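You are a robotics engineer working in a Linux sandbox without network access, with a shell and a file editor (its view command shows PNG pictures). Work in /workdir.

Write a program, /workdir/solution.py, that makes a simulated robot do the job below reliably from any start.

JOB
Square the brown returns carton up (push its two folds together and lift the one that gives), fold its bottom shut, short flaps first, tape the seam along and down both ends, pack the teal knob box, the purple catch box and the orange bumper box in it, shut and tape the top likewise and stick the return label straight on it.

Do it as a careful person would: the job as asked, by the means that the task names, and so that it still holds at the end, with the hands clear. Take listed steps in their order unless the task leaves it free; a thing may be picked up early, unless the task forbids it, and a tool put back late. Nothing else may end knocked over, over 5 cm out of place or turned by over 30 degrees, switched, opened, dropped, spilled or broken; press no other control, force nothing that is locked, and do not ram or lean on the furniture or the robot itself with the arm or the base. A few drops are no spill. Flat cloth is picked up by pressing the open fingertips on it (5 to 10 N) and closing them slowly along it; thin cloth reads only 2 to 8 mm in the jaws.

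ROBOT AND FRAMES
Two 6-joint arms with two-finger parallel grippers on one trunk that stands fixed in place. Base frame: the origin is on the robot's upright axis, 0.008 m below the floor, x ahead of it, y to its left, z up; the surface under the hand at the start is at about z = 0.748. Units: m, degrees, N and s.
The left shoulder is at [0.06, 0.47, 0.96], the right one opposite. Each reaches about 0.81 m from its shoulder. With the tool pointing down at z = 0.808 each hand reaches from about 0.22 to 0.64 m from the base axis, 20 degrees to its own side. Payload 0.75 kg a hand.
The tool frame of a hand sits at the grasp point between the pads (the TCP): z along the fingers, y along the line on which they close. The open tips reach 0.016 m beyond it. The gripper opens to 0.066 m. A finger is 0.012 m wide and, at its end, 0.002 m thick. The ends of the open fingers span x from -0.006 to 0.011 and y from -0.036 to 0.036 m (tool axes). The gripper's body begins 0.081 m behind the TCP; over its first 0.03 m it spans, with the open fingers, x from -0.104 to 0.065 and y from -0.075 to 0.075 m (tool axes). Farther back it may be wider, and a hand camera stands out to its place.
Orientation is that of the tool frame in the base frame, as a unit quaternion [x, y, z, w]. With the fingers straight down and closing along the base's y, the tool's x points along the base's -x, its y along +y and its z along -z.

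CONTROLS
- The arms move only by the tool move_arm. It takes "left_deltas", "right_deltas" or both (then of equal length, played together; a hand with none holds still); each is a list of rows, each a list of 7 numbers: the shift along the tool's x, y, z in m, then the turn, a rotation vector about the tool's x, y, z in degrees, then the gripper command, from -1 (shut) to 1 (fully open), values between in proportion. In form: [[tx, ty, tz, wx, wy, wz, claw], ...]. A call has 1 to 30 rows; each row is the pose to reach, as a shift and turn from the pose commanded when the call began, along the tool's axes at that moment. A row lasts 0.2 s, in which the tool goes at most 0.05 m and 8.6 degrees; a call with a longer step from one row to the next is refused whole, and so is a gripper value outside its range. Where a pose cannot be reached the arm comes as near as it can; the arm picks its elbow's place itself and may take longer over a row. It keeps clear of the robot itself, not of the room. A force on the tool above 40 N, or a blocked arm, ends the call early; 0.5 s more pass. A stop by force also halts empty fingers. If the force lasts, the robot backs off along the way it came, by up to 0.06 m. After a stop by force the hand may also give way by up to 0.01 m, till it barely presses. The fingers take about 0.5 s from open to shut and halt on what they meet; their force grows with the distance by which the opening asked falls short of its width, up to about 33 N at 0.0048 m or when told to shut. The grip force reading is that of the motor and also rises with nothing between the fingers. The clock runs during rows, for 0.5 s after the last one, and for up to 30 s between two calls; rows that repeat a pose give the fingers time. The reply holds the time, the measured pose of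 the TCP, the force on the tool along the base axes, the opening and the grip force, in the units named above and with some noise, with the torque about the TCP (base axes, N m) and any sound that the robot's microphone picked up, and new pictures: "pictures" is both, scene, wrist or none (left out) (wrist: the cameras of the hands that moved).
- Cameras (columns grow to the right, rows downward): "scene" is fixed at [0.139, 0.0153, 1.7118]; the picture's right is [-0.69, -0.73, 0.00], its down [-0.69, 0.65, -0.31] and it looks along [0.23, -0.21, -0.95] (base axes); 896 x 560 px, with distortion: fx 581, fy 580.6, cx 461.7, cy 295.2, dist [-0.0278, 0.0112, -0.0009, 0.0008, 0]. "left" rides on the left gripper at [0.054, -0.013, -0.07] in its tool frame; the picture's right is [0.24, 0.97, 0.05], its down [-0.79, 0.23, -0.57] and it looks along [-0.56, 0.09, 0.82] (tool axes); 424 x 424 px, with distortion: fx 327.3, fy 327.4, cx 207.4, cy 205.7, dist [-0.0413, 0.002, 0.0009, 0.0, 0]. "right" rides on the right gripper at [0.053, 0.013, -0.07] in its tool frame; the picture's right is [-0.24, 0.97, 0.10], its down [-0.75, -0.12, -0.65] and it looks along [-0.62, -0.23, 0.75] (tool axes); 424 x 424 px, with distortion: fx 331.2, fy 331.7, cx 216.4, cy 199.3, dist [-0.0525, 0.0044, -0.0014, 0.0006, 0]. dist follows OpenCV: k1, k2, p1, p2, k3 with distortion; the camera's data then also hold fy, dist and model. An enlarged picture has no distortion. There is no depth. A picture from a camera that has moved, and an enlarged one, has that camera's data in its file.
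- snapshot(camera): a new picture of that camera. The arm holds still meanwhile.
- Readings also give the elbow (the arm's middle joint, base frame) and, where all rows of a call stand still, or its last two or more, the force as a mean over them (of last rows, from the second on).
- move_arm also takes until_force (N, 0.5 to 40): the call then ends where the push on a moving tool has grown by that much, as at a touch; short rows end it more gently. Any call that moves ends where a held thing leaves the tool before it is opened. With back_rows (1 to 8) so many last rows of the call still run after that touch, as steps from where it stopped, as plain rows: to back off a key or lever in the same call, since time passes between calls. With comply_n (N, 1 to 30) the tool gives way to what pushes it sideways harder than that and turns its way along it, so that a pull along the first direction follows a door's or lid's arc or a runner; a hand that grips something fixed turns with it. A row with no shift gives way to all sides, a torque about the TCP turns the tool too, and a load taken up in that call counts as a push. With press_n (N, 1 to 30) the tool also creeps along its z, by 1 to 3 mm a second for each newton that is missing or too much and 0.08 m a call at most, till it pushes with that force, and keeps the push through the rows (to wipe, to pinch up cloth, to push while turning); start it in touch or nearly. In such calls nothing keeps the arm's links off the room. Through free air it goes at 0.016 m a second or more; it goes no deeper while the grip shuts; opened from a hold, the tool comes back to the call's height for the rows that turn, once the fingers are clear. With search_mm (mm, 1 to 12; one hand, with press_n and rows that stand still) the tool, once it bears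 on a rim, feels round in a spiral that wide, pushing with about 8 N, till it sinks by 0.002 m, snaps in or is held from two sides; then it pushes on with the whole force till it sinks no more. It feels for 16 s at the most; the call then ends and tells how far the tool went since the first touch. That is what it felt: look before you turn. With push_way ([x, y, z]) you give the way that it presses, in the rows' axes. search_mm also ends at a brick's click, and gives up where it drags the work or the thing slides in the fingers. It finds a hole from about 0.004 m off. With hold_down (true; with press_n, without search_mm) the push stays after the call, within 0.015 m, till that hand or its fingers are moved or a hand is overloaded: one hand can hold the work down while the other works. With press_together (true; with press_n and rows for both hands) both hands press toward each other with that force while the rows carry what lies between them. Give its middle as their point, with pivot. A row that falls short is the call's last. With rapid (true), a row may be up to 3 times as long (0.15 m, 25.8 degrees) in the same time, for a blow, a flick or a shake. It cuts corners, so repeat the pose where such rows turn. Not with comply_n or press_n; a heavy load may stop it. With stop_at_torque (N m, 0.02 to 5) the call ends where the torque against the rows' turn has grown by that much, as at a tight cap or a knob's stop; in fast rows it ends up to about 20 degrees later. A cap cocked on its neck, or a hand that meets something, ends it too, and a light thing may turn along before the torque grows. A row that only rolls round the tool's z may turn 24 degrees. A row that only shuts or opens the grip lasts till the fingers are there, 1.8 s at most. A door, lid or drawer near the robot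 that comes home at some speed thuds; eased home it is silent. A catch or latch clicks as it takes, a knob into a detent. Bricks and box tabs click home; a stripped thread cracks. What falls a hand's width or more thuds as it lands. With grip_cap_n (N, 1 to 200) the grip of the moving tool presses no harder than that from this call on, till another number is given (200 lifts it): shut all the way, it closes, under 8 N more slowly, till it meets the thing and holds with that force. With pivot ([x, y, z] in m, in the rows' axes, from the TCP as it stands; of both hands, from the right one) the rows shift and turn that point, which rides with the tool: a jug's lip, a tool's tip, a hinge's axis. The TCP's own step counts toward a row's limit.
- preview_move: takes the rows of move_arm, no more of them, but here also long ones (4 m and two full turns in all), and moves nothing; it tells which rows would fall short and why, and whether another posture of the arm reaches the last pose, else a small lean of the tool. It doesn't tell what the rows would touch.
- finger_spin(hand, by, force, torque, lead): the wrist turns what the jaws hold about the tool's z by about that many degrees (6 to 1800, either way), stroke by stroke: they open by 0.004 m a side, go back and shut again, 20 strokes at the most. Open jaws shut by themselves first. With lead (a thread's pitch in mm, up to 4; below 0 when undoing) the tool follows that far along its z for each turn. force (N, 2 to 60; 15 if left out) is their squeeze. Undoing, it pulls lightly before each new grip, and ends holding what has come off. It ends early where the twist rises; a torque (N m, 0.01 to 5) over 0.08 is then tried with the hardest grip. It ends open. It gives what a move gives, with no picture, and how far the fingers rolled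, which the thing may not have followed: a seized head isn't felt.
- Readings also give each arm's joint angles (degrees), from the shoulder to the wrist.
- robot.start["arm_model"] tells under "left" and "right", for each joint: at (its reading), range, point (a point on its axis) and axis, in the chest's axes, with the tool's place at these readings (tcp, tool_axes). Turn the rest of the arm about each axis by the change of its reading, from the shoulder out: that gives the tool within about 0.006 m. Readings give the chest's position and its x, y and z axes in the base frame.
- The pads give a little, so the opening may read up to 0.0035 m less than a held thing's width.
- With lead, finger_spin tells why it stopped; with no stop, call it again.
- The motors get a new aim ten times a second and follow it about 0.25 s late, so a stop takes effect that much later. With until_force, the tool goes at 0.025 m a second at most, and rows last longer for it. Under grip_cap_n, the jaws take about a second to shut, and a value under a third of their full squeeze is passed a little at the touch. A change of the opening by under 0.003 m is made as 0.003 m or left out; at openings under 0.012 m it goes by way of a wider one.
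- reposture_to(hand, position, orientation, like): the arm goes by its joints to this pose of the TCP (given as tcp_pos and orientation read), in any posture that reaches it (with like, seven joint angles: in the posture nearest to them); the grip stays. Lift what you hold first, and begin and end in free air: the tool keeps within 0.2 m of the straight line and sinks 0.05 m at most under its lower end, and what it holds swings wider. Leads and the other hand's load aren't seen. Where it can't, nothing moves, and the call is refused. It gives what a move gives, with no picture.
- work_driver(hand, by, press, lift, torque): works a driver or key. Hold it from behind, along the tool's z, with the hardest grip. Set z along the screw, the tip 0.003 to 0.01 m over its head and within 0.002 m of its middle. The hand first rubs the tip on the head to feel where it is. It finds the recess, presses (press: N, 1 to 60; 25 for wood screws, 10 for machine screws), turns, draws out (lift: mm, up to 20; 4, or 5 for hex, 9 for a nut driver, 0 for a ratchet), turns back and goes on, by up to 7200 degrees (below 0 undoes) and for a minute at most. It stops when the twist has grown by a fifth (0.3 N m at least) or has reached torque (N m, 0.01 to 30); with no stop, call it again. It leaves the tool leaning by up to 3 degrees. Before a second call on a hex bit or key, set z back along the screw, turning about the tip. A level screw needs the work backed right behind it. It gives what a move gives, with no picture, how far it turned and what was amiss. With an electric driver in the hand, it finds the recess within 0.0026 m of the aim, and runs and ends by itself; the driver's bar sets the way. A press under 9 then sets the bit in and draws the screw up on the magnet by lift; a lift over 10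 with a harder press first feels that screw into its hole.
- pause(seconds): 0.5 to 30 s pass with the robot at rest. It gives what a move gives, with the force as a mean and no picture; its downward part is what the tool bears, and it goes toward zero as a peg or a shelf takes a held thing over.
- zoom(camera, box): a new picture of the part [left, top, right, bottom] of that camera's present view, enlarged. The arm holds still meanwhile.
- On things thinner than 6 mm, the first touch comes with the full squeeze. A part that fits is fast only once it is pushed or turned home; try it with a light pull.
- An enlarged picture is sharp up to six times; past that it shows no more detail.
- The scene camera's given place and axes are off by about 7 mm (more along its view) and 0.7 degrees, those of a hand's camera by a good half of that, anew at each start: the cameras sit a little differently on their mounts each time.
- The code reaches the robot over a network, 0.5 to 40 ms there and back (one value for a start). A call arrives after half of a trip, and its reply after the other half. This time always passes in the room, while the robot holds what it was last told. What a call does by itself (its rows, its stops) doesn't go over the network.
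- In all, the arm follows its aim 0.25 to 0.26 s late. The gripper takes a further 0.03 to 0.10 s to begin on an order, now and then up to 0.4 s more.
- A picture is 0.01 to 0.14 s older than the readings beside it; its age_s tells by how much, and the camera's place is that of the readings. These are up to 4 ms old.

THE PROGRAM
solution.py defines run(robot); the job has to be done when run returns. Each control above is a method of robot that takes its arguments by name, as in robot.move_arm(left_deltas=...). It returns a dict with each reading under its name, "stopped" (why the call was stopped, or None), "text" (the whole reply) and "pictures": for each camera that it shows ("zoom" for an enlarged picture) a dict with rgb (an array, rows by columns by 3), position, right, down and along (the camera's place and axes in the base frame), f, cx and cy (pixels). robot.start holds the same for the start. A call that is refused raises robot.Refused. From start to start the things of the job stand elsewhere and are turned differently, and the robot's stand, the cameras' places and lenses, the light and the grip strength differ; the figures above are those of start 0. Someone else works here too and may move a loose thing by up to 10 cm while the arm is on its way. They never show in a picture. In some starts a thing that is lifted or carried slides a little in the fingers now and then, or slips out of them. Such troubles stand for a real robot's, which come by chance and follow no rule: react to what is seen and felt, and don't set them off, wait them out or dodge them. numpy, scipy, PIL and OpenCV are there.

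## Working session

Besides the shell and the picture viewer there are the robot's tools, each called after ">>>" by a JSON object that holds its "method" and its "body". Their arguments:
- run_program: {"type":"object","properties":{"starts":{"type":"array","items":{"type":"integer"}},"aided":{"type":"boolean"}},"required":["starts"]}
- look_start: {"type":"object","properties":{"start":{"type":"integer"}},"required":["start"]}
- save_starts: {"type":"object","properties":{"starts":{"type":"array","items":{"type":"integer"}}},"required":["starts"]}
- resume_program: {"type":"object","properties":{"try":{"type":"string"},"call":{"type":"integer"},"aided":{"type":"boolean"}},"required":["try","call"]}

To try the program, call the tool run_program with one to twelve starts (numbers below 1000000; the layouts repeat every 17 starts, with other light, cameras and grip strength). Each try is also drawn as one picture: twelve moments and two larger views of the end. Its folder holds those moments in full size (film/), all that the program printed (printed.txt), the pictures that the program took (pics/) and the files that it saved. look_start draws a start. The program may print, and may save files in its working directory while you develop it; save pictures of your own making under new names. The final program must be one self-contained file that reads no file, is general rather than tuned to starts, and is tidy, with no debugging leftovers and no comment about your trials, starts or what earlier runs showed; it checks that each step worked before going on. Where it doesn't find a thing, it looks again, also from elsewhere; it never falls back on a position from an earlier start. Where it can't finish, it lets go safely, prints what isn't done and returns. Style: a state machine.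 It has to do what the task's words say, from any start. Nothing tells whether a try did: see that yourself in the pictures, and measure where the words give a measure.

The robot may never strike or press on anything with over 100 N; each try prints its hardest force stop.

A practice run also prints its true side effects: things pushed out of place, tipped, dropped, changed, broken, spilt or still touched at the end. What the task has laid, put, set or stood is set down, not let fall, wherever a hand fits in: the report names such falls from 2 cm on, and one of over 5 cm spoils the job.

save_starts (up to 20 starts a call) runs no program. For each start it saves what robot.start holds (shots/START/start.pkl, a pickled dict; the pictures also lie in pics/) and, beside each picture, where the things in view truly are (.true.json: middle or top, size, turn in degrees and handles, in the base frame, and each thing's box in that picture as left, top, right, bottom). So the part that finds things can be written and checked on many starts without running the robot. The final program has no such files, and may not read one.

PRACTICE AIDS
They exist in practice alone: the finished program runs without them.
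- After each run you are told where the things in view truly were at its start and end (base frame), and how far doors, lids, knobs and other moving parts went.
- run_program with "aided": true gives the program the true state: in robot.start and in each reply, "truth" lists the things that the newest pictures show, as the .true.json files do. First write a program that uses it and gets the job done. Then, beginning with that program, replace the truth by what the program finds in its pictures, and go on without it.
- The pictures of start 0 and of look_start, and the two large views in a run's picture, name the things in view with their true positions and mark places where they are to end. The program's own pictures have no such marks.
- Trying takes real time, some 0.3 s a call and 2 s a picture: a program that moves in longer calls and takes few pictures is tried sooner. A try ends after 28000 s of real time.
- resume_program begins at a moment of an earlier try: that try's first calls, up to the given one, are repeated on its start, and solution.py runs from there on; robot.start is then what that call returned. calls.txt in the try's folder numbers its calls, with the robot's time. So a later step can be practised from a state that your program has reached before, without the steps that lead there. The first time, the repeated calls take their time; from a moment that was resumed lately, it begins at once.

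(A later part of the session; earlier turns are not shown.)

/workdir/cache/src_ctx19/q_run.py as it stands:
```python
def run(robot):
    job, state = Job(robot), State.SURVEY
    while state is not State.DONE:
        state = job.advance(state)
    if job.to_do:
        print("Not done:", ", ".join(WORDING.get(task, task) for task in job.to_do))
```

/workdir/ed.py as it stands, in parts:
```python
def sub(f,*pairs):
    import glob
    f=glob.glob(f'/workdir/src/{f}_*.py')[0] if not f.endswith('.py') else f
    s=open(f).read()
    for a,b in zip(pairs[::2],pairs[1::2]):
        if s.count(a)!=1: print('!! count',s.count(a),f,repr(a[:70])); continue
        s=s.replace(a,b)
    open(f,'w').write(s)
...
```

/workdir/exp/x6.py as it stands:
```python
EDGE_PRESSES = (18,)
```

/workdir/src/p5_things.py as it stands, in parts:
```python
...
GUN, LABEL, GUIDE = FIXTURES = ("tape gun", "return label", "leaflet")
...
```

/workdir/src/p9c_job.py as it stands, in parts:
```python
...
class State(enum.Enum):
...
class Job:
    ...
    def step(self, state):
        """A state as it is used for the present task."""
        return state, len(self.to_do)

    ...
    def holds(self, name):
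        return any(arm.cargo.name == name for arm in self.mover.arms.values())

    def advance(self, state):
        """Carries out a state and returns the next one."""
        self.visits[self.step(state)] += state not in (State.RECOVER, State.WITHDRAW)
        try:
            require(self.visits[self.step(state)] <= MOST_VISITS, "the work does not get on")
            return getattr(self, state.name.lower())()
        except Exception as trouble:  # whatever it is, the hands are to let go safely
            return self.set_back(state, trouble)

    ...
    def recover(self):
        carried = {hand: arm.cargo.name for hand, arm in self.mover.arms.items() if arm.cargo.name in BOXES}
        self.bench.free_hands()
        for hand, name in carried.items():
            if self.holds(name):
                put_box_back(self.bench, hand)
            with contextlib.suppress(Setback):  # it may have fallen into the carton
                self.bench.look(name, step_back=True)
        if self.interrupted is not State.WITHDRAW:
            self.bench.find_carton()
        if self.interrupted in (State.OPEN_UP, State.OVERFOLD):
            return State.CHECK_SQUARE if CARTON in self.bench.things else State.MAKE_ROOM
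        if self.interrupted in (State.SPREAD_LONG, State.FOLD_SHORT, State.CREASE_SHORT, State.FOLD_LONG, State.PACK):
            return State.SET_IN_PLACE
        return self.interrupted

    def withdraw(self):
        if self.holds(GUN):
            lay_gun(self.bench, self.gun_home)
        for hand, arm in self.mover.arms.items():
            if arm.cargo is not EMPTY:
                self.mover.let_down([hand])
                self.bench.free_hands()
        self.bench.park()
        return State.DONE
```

>>> {"method": "resume_program", "body": {"try": "101_start612", "call": 89, "aided": true}}

```text
start 612: the program ran to its end; ended at 216 s after 17 calls; force stops 0; side effects: none; picture: runs/117_start612/film.png
truly, at the start (base frame, m): brown returns carton middle [0.357, -0.201, 0.75], turned -76.0 degrees; teal knob box middle [0.276, 0.021, 0.766], turned 25.0 degrees; brown returns carton inside top [0.313, -0.212, 0.826], turned -76.0 degrees; purple catch box middle [0.389, 0.064, 0.765], turned 85.0 degrees; orange bumper box middle [0.256, 0.129, 0.763], turned 48.0 degrees; return label middle [0.53, 0.081, 0.823], turned -108.0 degrees; brown returns carton back wall middle [0.393, -0.346, 0.759], turned to 178.0 degrees (shut 90.0, open 0.0); brown returns carton back top flap middle [0.479, -0.325, 0.759], turned to 0.0 degrees (shut 90.0, open 0.0); brown returns carton back bottom flap middle [0.307, -0.368, 0.759], turned to 0.0 degrees (shut 90.0, open 0.0); brown returns carton front top flap middle [0.443, -0.179, 0.75], turned to 0.0 degrees (shut 90.0, open 0.0); carton leaflet middle [0.675, -0.238, 0.88], turned -84.0 degrees; brown returns carton left wall middle [0.348, -0.167, 0.756], turned to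 2.0 degrees (shut 90.0, open 0.0); brown returns carton left top flap middle [0.43, -0.146, 0.756], turned to 0.0 degrees (shut 90.0, open 0.0); brown returns carton front bottom flap middle [0.27, -0.223, 0.75], turned to 0.0 degrees (shut 90.0, open 0.0); red tape gun middle [0.535, -0.559, 0.777], turned 21.0 degrees; door panel middle [0.26, 0.218, 0.763], turned 4.0 degrees
truly, at the end (base frame, m): brown returns carton middle [0.312, -0.26, 0.874], turned -38.0 degrees; teal knob box middle [0.276, 0.021, 0.766], turned 25.0 degrees; brown returns carton inside top [0.358, -0.199, 0.919], turned -38.0 degrees; purple catch box middle [0.389, 0.064, 0.765], turned 85.0 degrees; orange bumper box middle [0.256, 0.129, 0.763], turned 48.0 degrees; return label middle [0.53, 0.081, 0.823], turned -108.0 degrees; brown returns carton front bottom flap middle [0.311, -0.26, 0.963], turned to -0.3 degrees (shut 90.0, open 0.0); brown returns carton right bottom flap middle [0.425, -0.249, 0.946], turned to 50.1 degrees (shut 90.0, open 0.0); brown returns carton back bottom flap middle [0.407, -0.139, 0.963], turned to 0.5 degrees (shut 90.0, open 0.0); brown returns carton left bottom flap middle [0.271, -0.131, 0.959], turned to 0.0 degrees (shut 90.0, open 0.0); brown returns carton right wall middle [0.448, -0.267, 0.874], turned to 89.2 degrees (shut 90.0, open 0.0); brown returns carton left wall middle [0.271, -0.131, 0.874], turned to 89.2 degrees (shut 90.0, open 0.0); brown returns carton back wall middle [0.407, -0.139, 0.874], turned to 90.8 degrees (shut 90.0, open 0.0); brown returns carton front top flap middle [0.312, -0.259, 0.785], turned to 1.1 degrees (shut 90.0, open 0.0); brown returns carton right top flap middle [0.448, -0.268, 0.789], turned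 to -0.0 degrees (shut 90.0, open 0.0); brown returns carton left top flap middle [0.271, -0.131, 0.789], turned to 0.0 degrees (shut 90.0, open 0.0)
truly, parts that move: brown returns carton back wall turns from 90 (shut) to 0 (open) degrees: 178 at the start, 45 to 178 on the way, 90.8 at the end; brown returns carton back top flap turns from 90 (shut) to 0 (open) degrees: 0 at the start, 0 to 1.1 on the way, 0.8 at the end; brown returns carton back bottom flap turns from 90 (shut) to 0 (open) degrees: 0 at the start, -6 to 0.5 on the way, 0.5 at the end; brown returns carton front top flap turns from 90 (shut) to 0 (open) degrees: 0 at the start, 0 to 1.9 on the way, 1.1 at the end; brown returns carton left wall turns from 90 (shut) to 0 (open) degrees: 2 at the start, 2 to 135 on the way, 89.2 at the end; brown returns carton left top flap turns from 90 (shut) to 0 (open) degrees: 0 at the start, 0 to 0 on the way, 0 at the end; brown returns carton front bottom flap turns from 90 (shut) to 0 (open) degrees: 0 at the start, -0.3 to 0.2 on the way, -0.3 at the end; brown returns carton left bottom flap turns from 90 (shut) to 0 (open) degrees: 0 at the start, 0 to 0 on the way, 0 at the end
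```

```bash
cd /workdir; cut -c1-170 runs/117_start612/log.txt | grep -v "carton (\|SET_IN" | head -50
```

```text
[89 187] ==== STATE FOLD_SHORT
[94 198]   hover (-0.001 0.000 -0.003) -1
[96 201] T [1,0,-1] [0,0,-4] | LW=90 [0.309, -0.258, 0.875] y-38.0 t90
[98 203] T [1,0,-1] [-5,2,-6] | FT=2 LW=90 RB=36 [0.308, -0.258, 0.874] y-38.0 t90
[100 206] T [1,0,-1] [-2,1,-4] | LW=90 RB=98 [0.311, -0.259, 0.874] y-38.0 t90
[105 214] FAIL in_place<set_in_place TypeError("unsupported operand type(s) for *: 'float' and 'Counter'")
[106 214] T | LW=89 RB=50 [0.312, -0.26, 0.874] y-38.0 t90
[106 214]     return getattr(self, state.name.lower())()
           ~~~~~~~~~~~~~~~~~~~~~~~~~~~~~~~~~^^
  File "solution.py", line 2979, in set_in_place
    if self.in_place():
       ~~~~~~~~~~~~~^^
  File "solution.py", line 2901, in in_place
    enough = min(0.35, 0.45 - 0.08 * self.moves)
                              ~~~~~^~~~~~~~~~~~
TypeError: unsupported operand type(s) for *: 'float' and 'Counter'

[106 214] ==== STATE DONE
[106 214] TODO ['taping the bottom shut', 'turning over', 'teal knob box', 'purple catch box', 'orange bumper box', 'taping the top shut', 'return label']
```

```bash
cd /workdir; cat >> exp/x6.py <<'E'
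_R = RESTORE
def RESTORE(robot):
    tag, job = _R(robot); job.moves = 0; return tag, job
E
./B TAKE_GUN runs/101_start612/state_089.pkl exp/x6.py
```

```text
built
```

>>> {"method": "resume_program", "body": {"try": "101_start612", "call": 89, "aided": true}}

```text
start 612: the program ran to its end; ended at 362 s after 94 calls; force stops 0; side effects: none; picture: runs/118_start612/film.png
truly, at the start (base frame, m): brown returns carton middle [0.357, -0.201, 0.75], turned -76.0 degrees; teal knob box middle [0.276, 0.021, 0.766], turned 25.0 degrees; brown returns carton inside top [0.313, -0.212, 0.826], turned -76.0 degrees; purple catch box middle [0.389, 0.064, 0.765], turned 85.0 degrees; orange bumper box middle [0.256, 0.129, 0.763], turned 48.0 degrees; return label middle [0.53, 0.081, 0.823], turned -108.0 degrees; brown returns carton back wall middle [0.393, -0.346, 0.759], turned to 178.0 degrees (shut 90.0, open 0.0); brown returns carton back top flap middle [0.479, -0.325, 0.759], turned to 0.0 degrees (shut 90.0, open 0.0); brown returns carton back bottom flap middle [0.307, -0.368, 0.759], turned to 0.0 degrees (shut 90.0, open 0.0); brown returns carton front top flap middle [0.443, -0.179, 0.75], turned to 0.0 degrees (shut 90.0, open 0.0); carton leaflet middle [0.675, -0.238, 0.88], turned -84.0 degrees; brown returns carton left wall middle [0.348, -0.167, 0.756], turned to 2.0 degrees (shut 90.0, open 0.0); brown returns carton left top flap middle [0.43, -0.146, 0.756], turned to 0.0 degrees (shut 90.0, open 0.0); brown returns carton front bottom flap middle [0.27, -0.223, 0.75], turned to 0.0 degrees (shut 90.0, open 0.0); red tape gun middle [0.535, -0.559, 0.777], turned 21.0 degrees; door panel middle [0.26,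 0.218, 0.763], turned 4.0 degrees
truly, at the end (base frame, m): brown returns carton middle [0.315, -0.253, 0.874], turned -36.0 degrees; teal knob box middle [0.276, 0.021, 0.766], turned 25.0 degrees; brown returns carton inside top [0.36, -0.19, 0.919], turned -36.0 degrees; purple catch box middle [0.389, 0.064, 0.765], turned 85.0 degrees; orange bumper box middle [0.256, 0.129, 0.763], turned 48.0 degrees; return label middle [0.53, 0.081, 0.823], turned -108.0 degrees; brown returns carton front bottom flap middle [0.331, -0.23, 0.951], turned to 46.8 degrees (shut 90.0, open 0.0); brown returns carton back bottom flap middle [0.392, -0.153, 0.951], turned to 46.7 degrees (shut 90.0, open 0.0); brown returns carton right bottom flap middle [0.422, -0.234, 0.918], turned to 94.6 degrees (shut 90.0, open 0.0); brown returns carton left bottom flap middle [0.301, -0.149, 0.917], turned to 95.9 degrees (shut 90.0, open 0.0); brown returns carton right wall middle [0.452, -0.257, 0.874], turned to 88.5 degrees (shut 90.0, open 0.0); brown returns carton back wall middle [0.408, -0.13, 0.874], turned to 91.5 degrees (shut 90.0, open 0.0); brown returns carton left wall middle [0.271, -0.126, 0.874], turned to 88.5 degrees (shut 90.0, open 0.0); brown returns carton front top flap middle [0.315, -0.253, 0.785], turned to 0.2 degrees (shut 90.0, open 0.0); brown returns carton right top flap middle [0.452, -0.257, 0.789], turned to -0.0 degrees (shut 90.0, open 0.0); brown returns carton left top flap middle [0.271, -0.126, 0.789], turned to 0.0 degrees (shut 90.0, open 0.0)
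truly, parts that move: brown returns carton back wall turns from 90 (shut) to 0 (open) degrees: 178 at the start, 90 to 178 on the way, 91.5 at the end; brown returns carton back top flap turns from 90 (shut) to 0 (open) degrees: 0 at the start, -0.2 to 5.8 on the way, 1.5 at the end; brown returns carton back bottom flap turns from 90 (shut) to 0 (open) degrees: 0 at the start, 0 to 90.8 on the way, 46.7 at the end; brown returns carton front top flap turns from 90 (shut) to 0 (open) degrees: 0 at the start, -1.7 to 5.9 on the way, 0.2 at the end; brown returns carton left wall turns from 90 (shut) to 0 (open) degrees: 2 at the start, 2 to 90 on the way, 88.5 at the end; brown returns carton left top flap turns from 90 (shut) to 0 (open) degrees: 0 at the start, 0 to 0 on the way, 0 at the end; brown returns carton front bottom flap turns from 90 (shut) to 0 (open) degrees: 0 at the start, -0.3 to 90.8 on the way, 46.8 at the end; brown returns carton right bottom flap turns from 90 (shut) to 0 (open) degrees: -0 at the start, -0 to 162.6 on the way, 94.6 at the end
```

```bash
cd /workdir; cut -c1-170 runs/118_start612/log.txt | grep -v "carton (\|SET_IN" | head -50
```

```text
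[89 187] ==== STATE FOLD_SHORT
[94 198]   hover (-0.001 0.000 -0.003) -1
[96 200] T [1,1,-1] [0,-1,-4] | LW=90 [0.309, -0.258, 0.875] y-38.0 t90
[98 203] T [1,1,-1] [-5,1,-6] | FT=2 LW=90 RB=36 [0.308, -0.258, 0.874] y-38.0 t90
[100 206] T [1,1,-1] [-2,1,-4] | LW=90 RB=98 [0.31, -0.259, 0.874] y-38.0 t90
[105 214] ==== STATE CREASE_SHORT
[110 228]   crease (0.004 -0.000 0.003)
[114 234] T [1,0,1] [3,-2,1] | LW=88 RB=163 [0.305, -0.255, 0.874] y-38.0 t90
[120 244] ==== STATE FOLD_SHORT
[125 258]   hover (-0.002 0.001 -0.001) -1
[127 261] T [-1,0,0] [-1,0,-2] | LW=88 RB=95 [0.315, -0.26, 0.874] y-39.0 t90
[129 264] T [-1,0,0] [1,-5,-5] | FT=2 LB=37 LW=88 RB=95 [0.314, -0.261, 0.874] y-39.0 t90
[131 267] T [-1,0,0] [0,-2,-3] | LB=99 LW=87 RB=95 [0.314, -0.26, 0.874] y-39.0 t90
[136 274] ==== STATE CREASE_SHORT
[141 289]   crease (0.001 0.003 0.004)
[145 295] T [0,1,0] [-1,2,1] | LB=165 LW=90 RB=94 [0.323, -0.265, 0.874] y-37.0 t90
[151 305] ==== STATE FOLD_LONG
[156 317]   hover (0.001 -0.002 0.001) -1
[158 320] T [0,1,-1] [2,0,0] | FB=2 LB=96 LW=90 RB=94 [0.313, -0.256, 0.874] y-36.0 t90
[160 322] T [0,1,-1] [1,-1,-6] | FB=39 FT=6 LB=96 LW=90 RB=94 [0.309, -0.261, 0.874] y-36.0 t90
[162 326] T [0,1,-1] [2,2,5] | BT=5 FB=91 LB=97 LW=90 RB=97 [0.314, -0.255, 0.874] y-36.0 t90
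[167 333] ==== STATE FOLD_LONG
[172 346]   hover (-0.001 0.001 -0.000) -1
[174 348] T [0,0,-1] [-1,2,-1] | FB=47 LB=96 LW=89 RB=95 [0.312, -0.256, 0.875] y-36.0 t90
[176 351] T [0,0,-1] [-4,-1,-2] | BB=34 BT=2 FB=47 LB=96 LW=89 RB=95 [0.312, -0.256, 0.874] y-36.0 t90
[178 354] T [0,0,-1] [-1,3,4] | BB=91 BT=6 FB=47 FT=-2 LB=96 LW=89 RB=98 [0.316, -0.251, 0.874] y-36.0 t90
[183 362] ==== STATE TAKE_GUN
[183 362] TODO ['taping the bottom shut', 'turning over', 'teal knob box', 'purple catch box', 'orange bumper box', 'taping the top shut', 'return label']
```

```bash
cd /workdir; cat > _e.py <<'E'
from ed import *
sub('p9c', '''    def advance(self, state):''', '''    def to_put_back(self, name):
        """Whether a thing is held that is to go back to its place; as a last resort it is set down where it is."""
        return self.holds(name) and self.setbacks[self.step(State.WITHDRAW)] < 3

    def advance(self, state):''',
 '''            if self.holds(name):
                put_box_back''', '''            if self.to_put_back(name):
                put_box_back''',
 '''    def withdraw(self):
        if self.holds(GUN):''', '''    def withdraw(self):
        if self.to_put_back(GUN):''')
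E
./B NONE; export OMP_NUM_THREADS=1 OPENBLAS_NUM_THREADS=1; timeout 550 ./DRY "[0,7]" 2>&1 | tail -8 | cut -c1-200
```

```text
built

 0  1043 cpu 18 
 7  1127 cpu 32 
```

```bash
cd /workdir; python3 wrap.py; python3 final.py; diff cache/final_110.py solution.py; grep -n "LOG\|TRACE\|DUMP\|open(\|pickle\|truth" solution.py | head
```

```text
unused local search score
3072 lines; over 130: []
31a32,35
> class OutOfReach(Setback):
>     """A move was not begun, because an arm could not have made it."""
> 
> 
322c326
<         raise Setback(f"a move is beyond the {self.hand} arm's reach")
---
>         raise OutOfReach(f"a move is beyond the {self.hand} arm's reach")
599c603
<                 raise Setback(f"a place is beyond the {hand} arm's reach")
---
>                 raise OutOfReach(f"a place is beyond the {hand} arm's reach")
998c1002,1003
< BROAD_FACE, *_ = FACES = (0, 1, 2), (0, 2, 1), (1, 2, 0)  # that a small box may rest on
---
> FACES = (0, 1, 2), (0, 2, 1), (1, 2, 0)  # that a small box may rest on
> BROAD_FACE = FACES[0]
1542c1547,1550
<         """Sets the carton down, notes what has been dropped, and takes the hands up out of the work."""
---
>         """Sets the carton down, notes what has been dropped, and takes the hands up out of the work.
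> 
>         An arm that is too far stretched to rise leaves on its next planned route instead.
>         """
1557c1565,1566
<                 mover.shift(**{hand: 0.008 * Z})
---
>                 with contextlib.suppress(OutOfReach):
>                     mover.shift(**{hand: 0.008 * Z})
1564c1573,1574
<                 mover.go(0.08, **{hand: easiest(rises, lambda path: mover.ease(hand, path[1:]))[0]})
---
>                 with contextlib.suppress(OutOfReach):
>                     mover.go(0.08, **{hand: easiest(rises, lambda path: mover.ease(hand, path[1:]))[0]})
2010a2021
> EDGE_PRESSES = (11, 15, 18)  # on a flap, attempt by attempt: a stiff one slips from under a light press
2017c2028
< def fold_path(carton, side, tilt, roll):
---
> def fold_path(carton, side, tilt, roll, press):
2028c2039,2040
<         force = -np.interp(angle, (20, 60), (11, 4.2)) * Z - np.interp(angle - start, (0, 10, 35), (0, 2.5, 0)) * out
---
>         pull = np.interp(angle - start, (0, 10, 35), (0, 0.23 * press, 0))
>         force = -np.interp(angle, (20, 60), (press, 4.2)) * Z - pull * out
2065,2066c2077,2079
< def best_fold(mover, carton, side):
<     paths = (fold_path(carton, side, tilt, roll) for tilt in (0, -6, 6, -12, 10, 14, 18, 22) for roll in (180, 0))
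---
> def best_fold(mover, carton, side, attempt=0):
>     paths = (fold_path(carton, side, tilt, roll, EDGE_PRESSES[attempt % len(EDGE_PRESSES)])
>              for tilt in (0, -6, 6, -12, 10, 14, 18, 22) for roll in (180, 0))
2070c2083
< def fold_flap(bench, side):
---
> def fold_flap(bench, side, attempt):
2073c2086
<     holds = bench.approach(CARTON, lambda: {RIGHT: best_fold(mover, bench.things[CARTON], side)[0],
---
>     holds = bench.approach(CARTON, lambda: {RIGHT: best_fold(mover, bench.things[CARTON], side, attempt)[0],
2162c2175,2180
<     bench.approach(box.name, lambda: {hand: box_path(box, choose_hold(), 0.06)})
---
> 
>     def plan():
>         require(hold_ease(mover, hand, box, choose_hold()) > -0.1, f"the {box.name} is beyond the {hand} hand's reach")
>         return {hand: box_path(box, choose_hold(), 0.06)}
> 
>     bench.approach(box.name, plan)
2164d2181
<     require(hold_ease(mover, hand, box, hold) > -0.1, f"the {box.name} has come to lie out of the {hand} hand's reach")
2866a2884,2887
>     def to_put_back(self, name):
>         """Whether a thing is held that is to go back to its place; as a last resort it is set down where it is."""
>         return self.holds(name) and self.setbacks[self.step(State.WITHDRAW)] < 3
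> 
2942c2963
<         fold_flap(self.bench, self.flaps[0])
---
>         fold_flap(self.bench, self.flaps[0], self.setbacks[self.step(State.FOLD_SHORT)])
2952c2973
<         fold_flap(self.bench, self.flaps[0])
---
>         fold_flap(self.bench, self.flaps[0], self.setbacks[self.step(State.FOLD_LONG)])
3023c3044
<             if self.holds(name):
---
>             if self.to_put_back(name):
3036c3057
<         if self.holds(GUN):
---
>         if self.to_put_back(GUN):
1652:def place_to_open(bench):
1720:def pop_open(bench, higher):
2918:        goal = place_to_open(bench)
2925:        pop_open(self.bench, (0, -0.0012, 0.0006)[self.setbacks[self.step(State.OPEN_UP)] % 3])
```

>>> {"method": "run_program", "body": {"starts": [901,902,905,906,907,908,909,911,913,915,916,917]}}

```text
start 901: the program ran to its end; ended at 1199 s after 559 calls; force stops 0; side effects: none; picture: runs/119_start901/film.png
truly, at the start (base frame, m): brown returns carton middle [0.357, -0.201, 0.75], turned -76.0 degrees; teal knob box middle [0.276, 0.021, 0.766], turned 25.0 degrees; brown returns carton inside top [0.313, -0.212, 0.826], turned -76.0 degrees; purple catch box middle [0.389, 0.064, 0.765], turned 85.0 degrees; orange bumper box middle [0.256, 0.129, 0.763], turned 48.0 degrees; return label middle [0.53, 0.081, 0.823], turned -108.0 degrees; label feeder middle [0.554, 0.073, 0.785], turned -108.0 degrees; brown returns carton left top flap middle [0.43, -0.146, 0.756], turned to 0.0 degrees (shut 90.0, open 0.0); brown returns carton left wall middle [0.348, -0.167, 0.756], turned to 2.0 degrees (shut 90.0, open 0.0); door panel middle [0.395, 0.228, 0.763], turned 4.0 degrees; door panel middle [0.26, 0.218, 0.763], turned 4.0 degrees; brown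 returns carton left bottom flap middle [0.266, -0.188, 0.756], turned to 0.0 degrees (shut 90.0, open 0.0); brown returns carton front top flap middle [0.443, -0.179, 0.75], turned to 0.0 degrees (shut 90.0, open 0.0); brown returns carton front bottom flap middle [0.27, -0.223, 0.75], turned to 0.0 degrees (shut 90.0, open 0.0); brown returns carton back wall middle [0.393, -0.346, 0.759], turned to 178.0 degrees (shut 90.0, open 0.0); brown returns carton back bottom flap middle [0.307, -0.368, 0.759], turned to 0.0 degrees (shut 90.0, open 0.0)
truly, at the end (base frame, m): brown returns carton middle [0.405, -0.125, 0.8], turned -29.0 degrees; return label middle [0.378, -0.165, 0.853], turned -120.0 degrees; brown returns carton back top flap middle [0.351, -0.227, 0.851], turned to 90.4 degrees (shut 90.0, open 0.0); brown returns carton back wall middle [0.333, -0.261, 0.8], turned to 90.7 degrees (shut 90.0, open 0.0); plain stile middle [0.362, 0.326, 0.757], turned -176.0 degrees; brown returns carton right top flap middle [0.434, -0.229, 0.845], turned to 93.5 degrees (shut 90.0, open 0.0); brown returns carton left top flap middle [0.305, -0.157, 0.846], turned to 90.8 degrees (shut 90.0, open 0.0); door panel middle [0.26, 0.218, 0.763], turned 4.0 degrees; brown returns carton right wall middle [0.467, -0.247, 0.8], turned to 89.3 degrees (shut 90.0, open 0.0); brown returns carton front top flap middle [0.387, -0.159, 0.851], turned to 90.3 degrees (shut 90.0, open 0.0); door panel middle [0.395, 0.228, 0.763], turned 4.0 degrees; red tape gun middle [0.533, -0.561, 0.777], turned 18.0 degrees; brown returns carton left wall middle [0.271, -0.139, 0.8], turned to 89.3 degrees (shut 90.0, open 0.0); door leaflet middle [0.621, 0.592, 0.88], turned -86.0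 degrees
truly, parts that move: brown returns carton left top flap turns from 90 (shut) to 0 (open) degrees: 0 at the start, -1.5 to 155.6 on the way, 90.8 at the end; brown returns carton left wall turns from 90 (shut) to 0 (open) degrees: 2 at the start, 2 to 135 on the way, 89.3 at the end; brown returns carton left bottom flap turns from 90 (shut) to 0 (open) degrees: 0 at the start, -0.1 to 155.3 on the way, 89.7 at the end; brown returns carton front top flap turns from 90 (shut) to 0 (open) degrees: 0 at the start, -3.3 to 90.7 on the way, 90.3 at the end; brown returns carton front bottom flap turns from 90 (shut) to 0 (open) degrees: 0 at the start, 0 to 90.6 on the way, 90 at the end; brown returns carton back wall turns from 90 (shut) to 0 (open) degrees: 178 at the start, 45 to 178 on the way, 90.7 at the end; brown returns carton back bottom flap turns from 90 (shut) to 0 (open) degrees: 0 at the start, -5.4 to 90.5 on the way, 90 at the end; brown returns carton back top flap turns from 90 (shut) to 0 (open) degrees: 0 at the start, -3.2 to 90.5 on the way, 90.4 at the end

start 902: the program ran to its end; ended at 1394 s after 655 calls; force stops 0; side effects: none; picture: runs/119_start902/film.png
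truly, at the start (base frame, m): brown returns carton middle [0.461, -0.157, 0.735], turned -94.0 degrees; teal knob box middle [0.489, 0.078, 0.751], turned -168.0 degrees; brown returns carton inside top [0.416, -0.154, 0.811], turned -94.0 degrees; purple catch box middle [0.43, 0.146, 0.75], turned -5.0 degrees; orange bumper box middle [0.489, -0.01, 0.748], turned -168.0 degrees; return label middle [0.6, 0.065, 0.808], turned -94.0 degrees; brown returns carton front bottom flap middle [0.372, -0.152, 0.735], turned to 0.0 degrees (shut 90.0, open 0.0); brown returns carton left bottom flap middle [0.378, -0.117, 0.741], turned to 0.0 degrees (shut 90.0, open 0.0); brown returns carton back bottom flap middle [0.363, -0.301, 0.744], turned to 0.0 degrees (shut 90.0, open 0.0); brown returns carton left wall middle [0.463, -0.122, 0.741], turned to 2.0 degrees (shut 90.0, open 0.0); brown returns carton back wall middle [0.452, -0.307, 0.744], turned to 178.0 degrees (shut 90.0, open 0.0); brown returns carton left top flap middle [0.548, -0.127, 0.741], turned to 0.0 degrees (shut 90.0, open 0.0); brown returns carton front top flap middle [0.55, -0.163, 0.735], turned to 0.0 degrees (shut 90.0, open 0.0); door panel middle [0.401, 0.247, 0.748], turned -4.0 degrees; brown returns carton back top flap middle [0.54, -0.312, 0.744], turned to 0.0 degrees (shut 90.0, open 0.0); door panel middle [0.537, 0.239, 0.748], turned -4.0 degrees
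truly, at the end (base frame, m): brown returns carton middle [0.451, -0.107, 0.785], turned -30.0 degrees; return label middle [0.425, -0.147, 0.838], turned -120.0 degrees; red tape gun middle [0.453, -0.52, 0.762], turned 2.0 degrees; brown returns carton back top flap middle [0.392, -0.207, 0.836], turned to 90.3 degrees (shut 90.0, open 0.0); brown returns carton back wall middle [0.373, -0.24, 0.785], turned to 89.5 degrees (shut 90.0, open 0.0); brown returns carton right top flap middle [0.476, -0.21, 0.83], turned to 92.7 degrees (shut 90.0, open 0.0); door panel middle [0.401, 0.247, 0.748], turned -4.0 degrees; brown returns carton left top flap middle [0.348, -0.137, 0.832], turned to 90.0 degrees (shut 90.0, open 0.0); plain stile middle [0.517, 0.34, 0.742], turned 176.0 degrees; brown returns carton front top flap middle [0.432, -0.14, 0.836], turned to 89.8 degrees (shut 90.0, open 0.0); brown returns carton back bottom flap middle [0.392, -0.207, 0.735], turned to 90.0 degrees (shut 90.0, open 0.0); brown returns carton right wall middle [0.509, -0.23, 0.785], turned to 90.5 degrees (shut 90.0, open 0.0); brown returns carton left wall middle [0.315, -0.118, 0.785], turned to 90.5 degrees (shut 90.0, open 0.0)
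truly, parts that move: brown returns carton front bottom flap turns from 90 (shut) to 0 (open) degrees: 0 at the start, -2.3 to 90.6 on the way, 90 at the end; brown returns carton left bottom flap turns from 90 (shut) to 0 (open) degrees: 0 at the start, 0 to 162.6 on the way, 89.7 at the end; brown returns carton back bottom flap turns from 90 (shut) to 0 (open) degrees: 0 at the start, -5.1 to 90.5 on the way, 90 at the end; brown returns carton left wall turns from 90 (shut) to 0 (open) degrees: 2 at the start, 2 to 135 on the way, 90.5 at the end; brown returns carton back wall turns from 90 (shut) to 0 (open) degrees: 178 at the start, 45 to 178 on the way, 89.5 at the end; brown returns carton left top flap turns from 90 (shut) to 0 (open) degrees: 0 at the start, -1.5 to 155.4 on the way, 90 at the end; brown returns carton front top flap turns from 90 (shut) to 0 (open) degrees: 0 at the start, -2.1 to 90.7 on the way, 89.8 at the end; brown returns carton back top flap turns from 90 (shut) to 0 (open) degrees: 0 at the start, -2.8 to 90.5 on the way, 90.3 at the end
Setback in CHECK_TAPE: some tape is missing

start 905: the program ran to its end; ended at 1469 s after 673 calls; force stops 0; side effects: none; picture: runs/119_start905/film.png
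truly, at the start (base frame, m): brown returns carton middle [0.31, -0.05, 0.745], turned -72.0 degrees; teal knob box middle [0.284, 0.172, 0.763], turned 9.0 degrees; brown returns carton inside top [0.268, -0.064, 0.822], turned -72.0 degrees; purple catch box middle [0.388, 0.172, 0.762], turned 98.0 degrees; orange bumper box middle [0.332, 0.28, 0.76], turned -87.0 degrees; return label middle [0.512, 0.198, 0.819], turned -79.0 degrees; brown returns carton left wall middle [0.3, -0.017, 0.752], turned to 2.0 degrees (shut 90.0, open 0.0); brown returns carton left top flap middle [0.381, 0.009, 0.752], turned to 0.0 degrees (shut 90.0, open 0.0); brown returns carton front top flap middle [0.395, -0.023, 0.745], turned to 0.0 degrees (shut 90.0, open 0.0); brown returns carton left bottom flap middle [0.219, -0.042, 0.752], turned to 0.0 degrees (shut 90.0, open 0.0); brown returns carton front bottom flap middle [0.226, -0.077, 0.745], turned to 0.0 degrees (shut 90.0, open 0.0); brown returns carton back wall middle [0.356, -0.193, 0.754], turned to 178.0 degrees (shut 90.0, open 0.0); brown returns carton back top flap middle [0.44, -0.166, 0.754], turned to 0.0 degrees (shut 90.0, open 0.0); brown returns carton back bottom flap middle [0.271, -0.22, 0.754], turned to 0.0 degrees (shut 90.0, open 0.0); door panel middle [0.284, 0.373, 0.758], turned -9.0 degrees; door panel middle [0.434, 0.365, 0.758], turned 14.0 degrees
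truly, at the end (base frame, m): brown returns carton middle [0.409, -0.091, 0.796], turned -37.0 degrees; return label middle [0.379, -0.128, 0.848], turned -129.0 degrees; door panel middle [0.284, 0.373, 0.758], turned -9.0 degrees; plain stile middle [0.403, 0.462, 0.753], turned 180.0 degrees; door panel middle [0.434, 0.365, 0.758], turned 14.0 degrees; locking bar middle [0.254, 0.692, 0.753], turned -80.0 degrees; red tape gun middle [0.381, -0.414, 0.772], turned 33.0 degrees; press-in hinge middle [0.547, 0.386, 0.784], turned -58.0 degrees
truly, parts that move: brown returns carton left wall turns from 90 (shut) to 0 (open) degrees: 2 at the start, 2 to 135 on the way, 89.7 at the end; brown returns carton left top flap turns from 90 (shut) to 0 (open) degrees: 0 at the start, -5.1 to 136.7 on the way, 90.2 at the end; brown returns carton front top flap turns from 90 (shut) to 0 (open) degrees: 0 at the start, -0.7 to 90.6 on the way, 90.3 at the end; brown returns carton left bottom flap turns from 90 (shut) to 0 (open) degrees: 0 at the start, 0 to 163 on the way, 89.7 at the end; brown returns carton front bottom flap turns from 90 (shut) to 0 (open) degrees: 0 at the start, 0 to 90.6 on the way, 90 at the end; brown returns carton back wall turns from 90 (shut) to 0 (open) degrees: 178 at the start, 45 to 178 on the way, 90.3 at the end; brown returns carton back top flap turns from 90 (shut) to 0 (open) degrees: 0 at the start, -2.8 to 91.1 on the way, 90.3 at the end; brown returns carton back bottom flap turns from 90 (shut) to 0 (open) degrees: 0 at the start, -4.1 to 90.6 on the way, 90 at the end
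Setback in CHECK_TAPE: some tape is missing

start 906: the program ran to its end; ended at 1332 s after 611 calls; force stops 0; side effects: none; picture: runs/119_start906/film.png
truly, at the start (base frame, m): teal knob box middle [0.331, -0.033, 0.754], turned -3.0 degrees; brown returns carton inside top [0.409, -0.266, 0.814], turned -94.0 degrees; purple catch box middle [0.469, 0.028, 0.753], turned 57.0 degrees; orange bumper box middle [0.331, 0.08, 0.751], turned 60.0 degrees; return label middle [0.586, -0.016, 0.81], turned -82.0 degrees; brown returns carton back wall middle [0.442, -0.419, 0.746], turned to 178.0 degrees (shut 90.0, open 0.0); brown returns carton back bottom flap middle [0.354, -0.412, 0.746], turned to 0.0 degrees (shut 90.0, open 0.0); brown returns carton back top flap middle [0.531, -0.425, 0.746], turned to 0.0 degrees (shut 90.0, open 0.0); brown returns carton front bottom flap middle [0.365, -0.263, 0.737], turned to 0.0 degrees (shut 90.0, open 0.0); brown returns carton left wall middle [0.456, -0.234, 0.743], turned to 2.0 degrees (shut 90.0, open 0.0); brown returns carton left bottom flap middle [0.371, -0.228, 0.743], turned to 0.0 degrees (shut 90.0, open 0.0); brown returns carton front top flap middle [0.542, -0.275, 0.737], turned to 0.0 degrees (shut 90.0, open 0.0); brown returns carton left top flap middle [0.54, -0.24, 0.743], turned to 0.0 degrees (shut 90.0, open 0.0); red tape gun middle [0.438, -0.622, 0.764], turned 27.0 degrees; door panel middle [0.372, 0.175, 0.75], turned -17.0 degrees; carton leaflet middle [0.721, -0.34, 0.868], turned -95.0 degrees
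truly, at the end (base frame, m): brown returns carton middle [0.418, -0.106, 0.787], turned -38.0 degrees; return label middle [0.388, -0.142, 0.84], turned -129.0 degrees; locking bar middle [0.366, 0.486, 0.744], turned -103.0 degrees; red tape gun middle [0.435, -0.622, 0.764], turned 28.0 degrees; plain stile middle [0.499, 0.266, 0.744], turned 175.0 degrees; door panel middle [0.372, 0.175, 0.75], turned -17.0 degrees
truly, parts that move: brown returns carton back wall turns from 90 (shut) to 0 (open) degrees: 178 at the start, 45 to 178 on the way, 90.4 at the end; brown returns carton back bottom flap turns from 90 (shut) to 0 (open) degrees: 0 at the start, -5.5 to 90.6 on the way, 90 at the end; brown returns carton back top flap turns from 90 (shut) to 0 (open) degrees: 0 at the start, -3.7 to 91.4 on the way, 90.4 at the end; brown returns carton front bottom flap turns from 90 (shut) to 0 (open) degrees: 0 at the start, 0 to 90.6 on the way, 90 at the end; brown returns carton left wall turns from 90 (shut) to 0 (open) degrees: 2 at the start, 2 to 135 on the way, 89.6 at the end; brown returns carton left bottom flap turns from 90 (shut) to 0 (open) degrees: 0 at the start, 0 to 163.1 on the way, 89.7 at the end; brown returns carton front top flap turns from 90 (shut) to 0 (open) degrees: 0 at the start, -1.9 to 90.7 on the way, 90.4 at the end; brown returns carton left top flap turns from 90 (shut) to 0 (open) degrees: 0 at the start, -4.5 to 136.3 on the way, 91.4 at the end
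Setback in OPEN_UP: the carton has not opened

start 907: the program ran to its end; ended at 1440 s after 652 calls; force stops 0; side effects: none; picture: runs/119_start907/film.png
truly, at the start (base frame, m): brown returns carton middle [0.324, -0.192, 0.738], turned -87.0 degrees; teal knob box middle [0.315, 0.145, 0.754], turned 77.0 degrees; brown returns carton inside top [0.28, -0.194, 0.815], turned -87.0 degrees; purple catch box middle [0.398, 0.051, 0.753], turned 78.0 degrees; orange bumper box middle [0.281, 0.025, 0.751], turned -21.0 degrees; return label middle [0.514, 0.051, 0.812], turned -90.0 degrees; label feeder middle [0.54, 0.051, 0.774], turned -90.0 degrees; door panel middle [0.449, 0.227, 0.751], turned -8.0 degrees; door panel middle [0.311, 0.254, 0.751], turned -9.0 degrees; brown returns carton left wall middle [0.323, -0.157, 0.745], turned to 2.0 degrees (shut 90.0, open 0.0); brown returns carton left top flap middle [0.407, -0.152, 0.745], turned to 0.0 degrees (shut 90.0, open 0.0); brown returns carton back wall middle [0.332, -0.341, 0.747], turned to 178.0 degrees (shut 90.0, open 0.0); brown returns carton left bottom flap middle [0.238, -0.161, 0.745], turned to 0.0 degrees (shut 90.0, open 0.0); brown returns carton back top flap middle [0.421, -0.337, 0.747], turned to 0.0 degrees (shut 90.0, open 0.0); brown returns carton front top flap middle [0.413, -0.187, 0.738], turned to 0.0 degrees (shut 90.0, open 0.0); brown returns carton back bottom flap middle [0.243, -0.346, 0.747], turned to 0.0 degrees (shut 90.0, open 0.0)
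truly, at the end (base frame, m): brown returns carton middle [0.425, -0.106, 0.789], turned -38.0 degrees; return label middle [0.395, -0.144, 0.841], turned -130.0 degrees; red tape gun middle [0.34, -0.513, 0.765], turned -2.0 degrees; locking bar middle [0.365, 0.572, 0.746], turned -98.0 degrees; plain stile middle [0.43, 0.337, 0.747], turned 175.0 degrees; door panel middle [0.311, 0.254, 0.751], turned -9.0 degrees; brown returns carton back wall middle [0.335, -0.23, 0.789], turned to 92.6 degrees (shut 90.0, open 0.0); brown returns carton back top flap middle [0.359, -0.2, 0.839], turned to 90.3 degrees (shut 90.0, open 0.0); door panel middle [0.449, 0.227, 0.751], turned -8.0 degrees; brown returns carton right top flap middle [0.437, -0.215, 0.833], turned to 93.4 degrees (shut 90.0, open 0.0)
truly, parts that move: brown returns carton left wall turns from 90 (shut) to 0 (open) degrees: 2 at the start, 2 to 135 on the way, 87.4 at the end; brown returns carton left top flap turns from 90 (shut) to 0 (open) degrees: 0 at the start, 0 to 159.7 on the way, 91 at the end; brown returns carton back wall turns from 90 (shut) to 0 (open) degrees: 178 at the start, 45 to 178 on the way, 92.6 at the end; brown returns carton left bottom flap turns from 90 (shut) to 0 (open) degrees: 0 at the start, 0 to 162.1 on the way, 89.7 at the end; brown returns carton back top flap turns from 90 (shut) to 0 (open) degrees: 0 at the start, -10.7 to 90.4 on the way, 90.3 at the end; brown returns carton front top flap turns from 90 (shut) to 0 (open) degrees: 0 at the start, -1 to 90.4 on the way, 90.2 at the end; brown returns carton back bottom flap turns from 90 (shut) to 0 (open) degrees: 0 at the start, -5.2 to 90.4 on the way, 90 at the end; brown returns carton front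 bottom flap turns from 90 (shut) to 0 (open) degrees: 0 at the start, 0 to 90.4 on the way, 90 at the end
Setback in OPEN_UP: the move was stopped: stopped in row 13 (right hand): the arm was blocked (hand on something outside); the commanded pose is now the measured one
Setback in PACK: the fingers have come down on the teal knob box

start 908: the program ran to its end; ended at 1508 s after 716 calls; force stops 0; side effects: none; picture: runs/119_start908/film.png
truly, at the start (base frame, m): brown returns carton middle [0.413, -0.122, 0.738], turned -74.0 degrees; teal knob box middle [0.402, 0.063, 0.754], turned 118.0 degrees; brown returns carton inside top [0.371, -0.135, 0.815], turned -74.0 degrees; purple catch box middle [0.505, 0.095, 0.753], turned -105.0 degrees; orange bumper box middle [0.451, 0.188, 0.751], turned -95.0 degrees; return label middle [0.665, 0.141, 0.812], turned -98.0 degrees; brown returns carton back bottom flap middle [0.371, -0.291, 0.747], turned to 0.0 degrees (shut 90.0, open 0.0); brown returns carton front bottom flap middle [0.328, -0.148, 0.738], turned to 0.0 degrees (shut 90.0, open 0.0); brown returns carton left bottom flap middle [0.322, -0.113, 0.745], turned to 0.0 degrees (shut 90.0, open 0.0); brown returns carton back wall middle [0.456, -0.266, 0.747], turned to 178.0 degrees (shut 90.0, open 0.0); brown returns carton left wall middle [0.403, -0.089, 0.745], turned to 2.0 degrees (shut 90.0, open 0.0); brown returns carton back top flap middle [0.541, -0.241, 0.747], turned to 0.0 degrees (shut 90.0, open 0.0); brown returns carton front top flap middle [0.499, -0.097, 0.738], turned to 0.0 degrees (shut 90.0, open 0.0); brown returns carton left top flap middle [0.485, -0.065, 0.745], turned to 0.0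 degrees (shut 90.0, open 0.0); locking bar middle [0.416, 0.649, 0.746], turned -85.0 degrees; red tape gun middle [0.49, -0.476, 0.765], turned 43.0 degrees
truly, at the end (base frame, m): brown returns carton middle [0.477, -0.109, 0.789], turned -41.0 degrees; return label middle [0.447, -0.144, 0.841], turned -132.0 degrees; brown returns carton back top flap middle [0.402, -0.197, 0.839], turned to 90.4 degrees (shut 90.0, open 0.0); red tape gun middle [0.498, -0.472, 0.765], turned 41.0 degrees; brown returns carton back wall middle [0.378, -0.226, 0.789], turned to 90.4 degrees (shut 90.0, open 0.0); door panel middle [0.425, 0.292, 0.752], turned -2.0 degrees; brown returns carton right top flap middle [0.483, -0.216, 0.833], turned to 93.4 degrees (shut 90.0, open 0.0); brown returns carton right wall middle [0.512, -0.241, 0.789], turned to 89.6 degrees (shut 90.0, open 0.0); brown returns carton left top flap middle [0.372, -0.119, 0.835], turned to 91.3 degrees (shut 90.0, open 0.0); brown returns carton front top flap middle [0.452, -0.138, 0.839], turned to 90.4 degrees (shut 90.0, open 0.0); plain stile middle [0.598, 0.372, 0.746], turned 174.0 degrees
truly, parts that move: brown returns carton back bottom flap turns from 90 (shut) to 0 (open) degrees: 0 at the start, -5.5 to 90.7 on the way, 90 at the end; brown returns carton front bottom flap turns from 90 (shut) to 0 (open) degrees: 0 at the start, -2.2 to 91 on the way, 90 at the end; brown returns carton left bottom flap turns from 90 (shut) to 0 (open) degrees: 0 at the start, -0.7 to 163.9 on the way, 89.7 at the end; brown returns carton back wall turns from 90 (shut) to 0 (open) degrees: 178 at the start, 45 to 178 on the way, 90.4 at the end; brown returns carton left wall turns from 90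 (shut) to 0 (open) degrees: 2 at the start, 2 to 135 on the way, 89.6 at the end; brown returns carton back top flap turns from 90 (shut) to 0 (open) degrees: 0 at the start, -2.8 to 90.5 on the way, 90.4 at the end; brown returns carton front top flap turns from 90 (shut) to 0 (open) degrees: 0 at the start, -1.2 to 90.5 on the way, 90.4 at the end; brown returns carton left top flap turns from 90 (shut) to 0 (open) degrees: 0 at the start, -1.9 to 153.5 on the way, 91.3 at the end
Setback in CHECK_TAPE: some tape is missing

start 909: the program ran to its end; ended at 1275 s after 588 calls; force stops 0; side effects: none; picture: runs/119_start909/film.png
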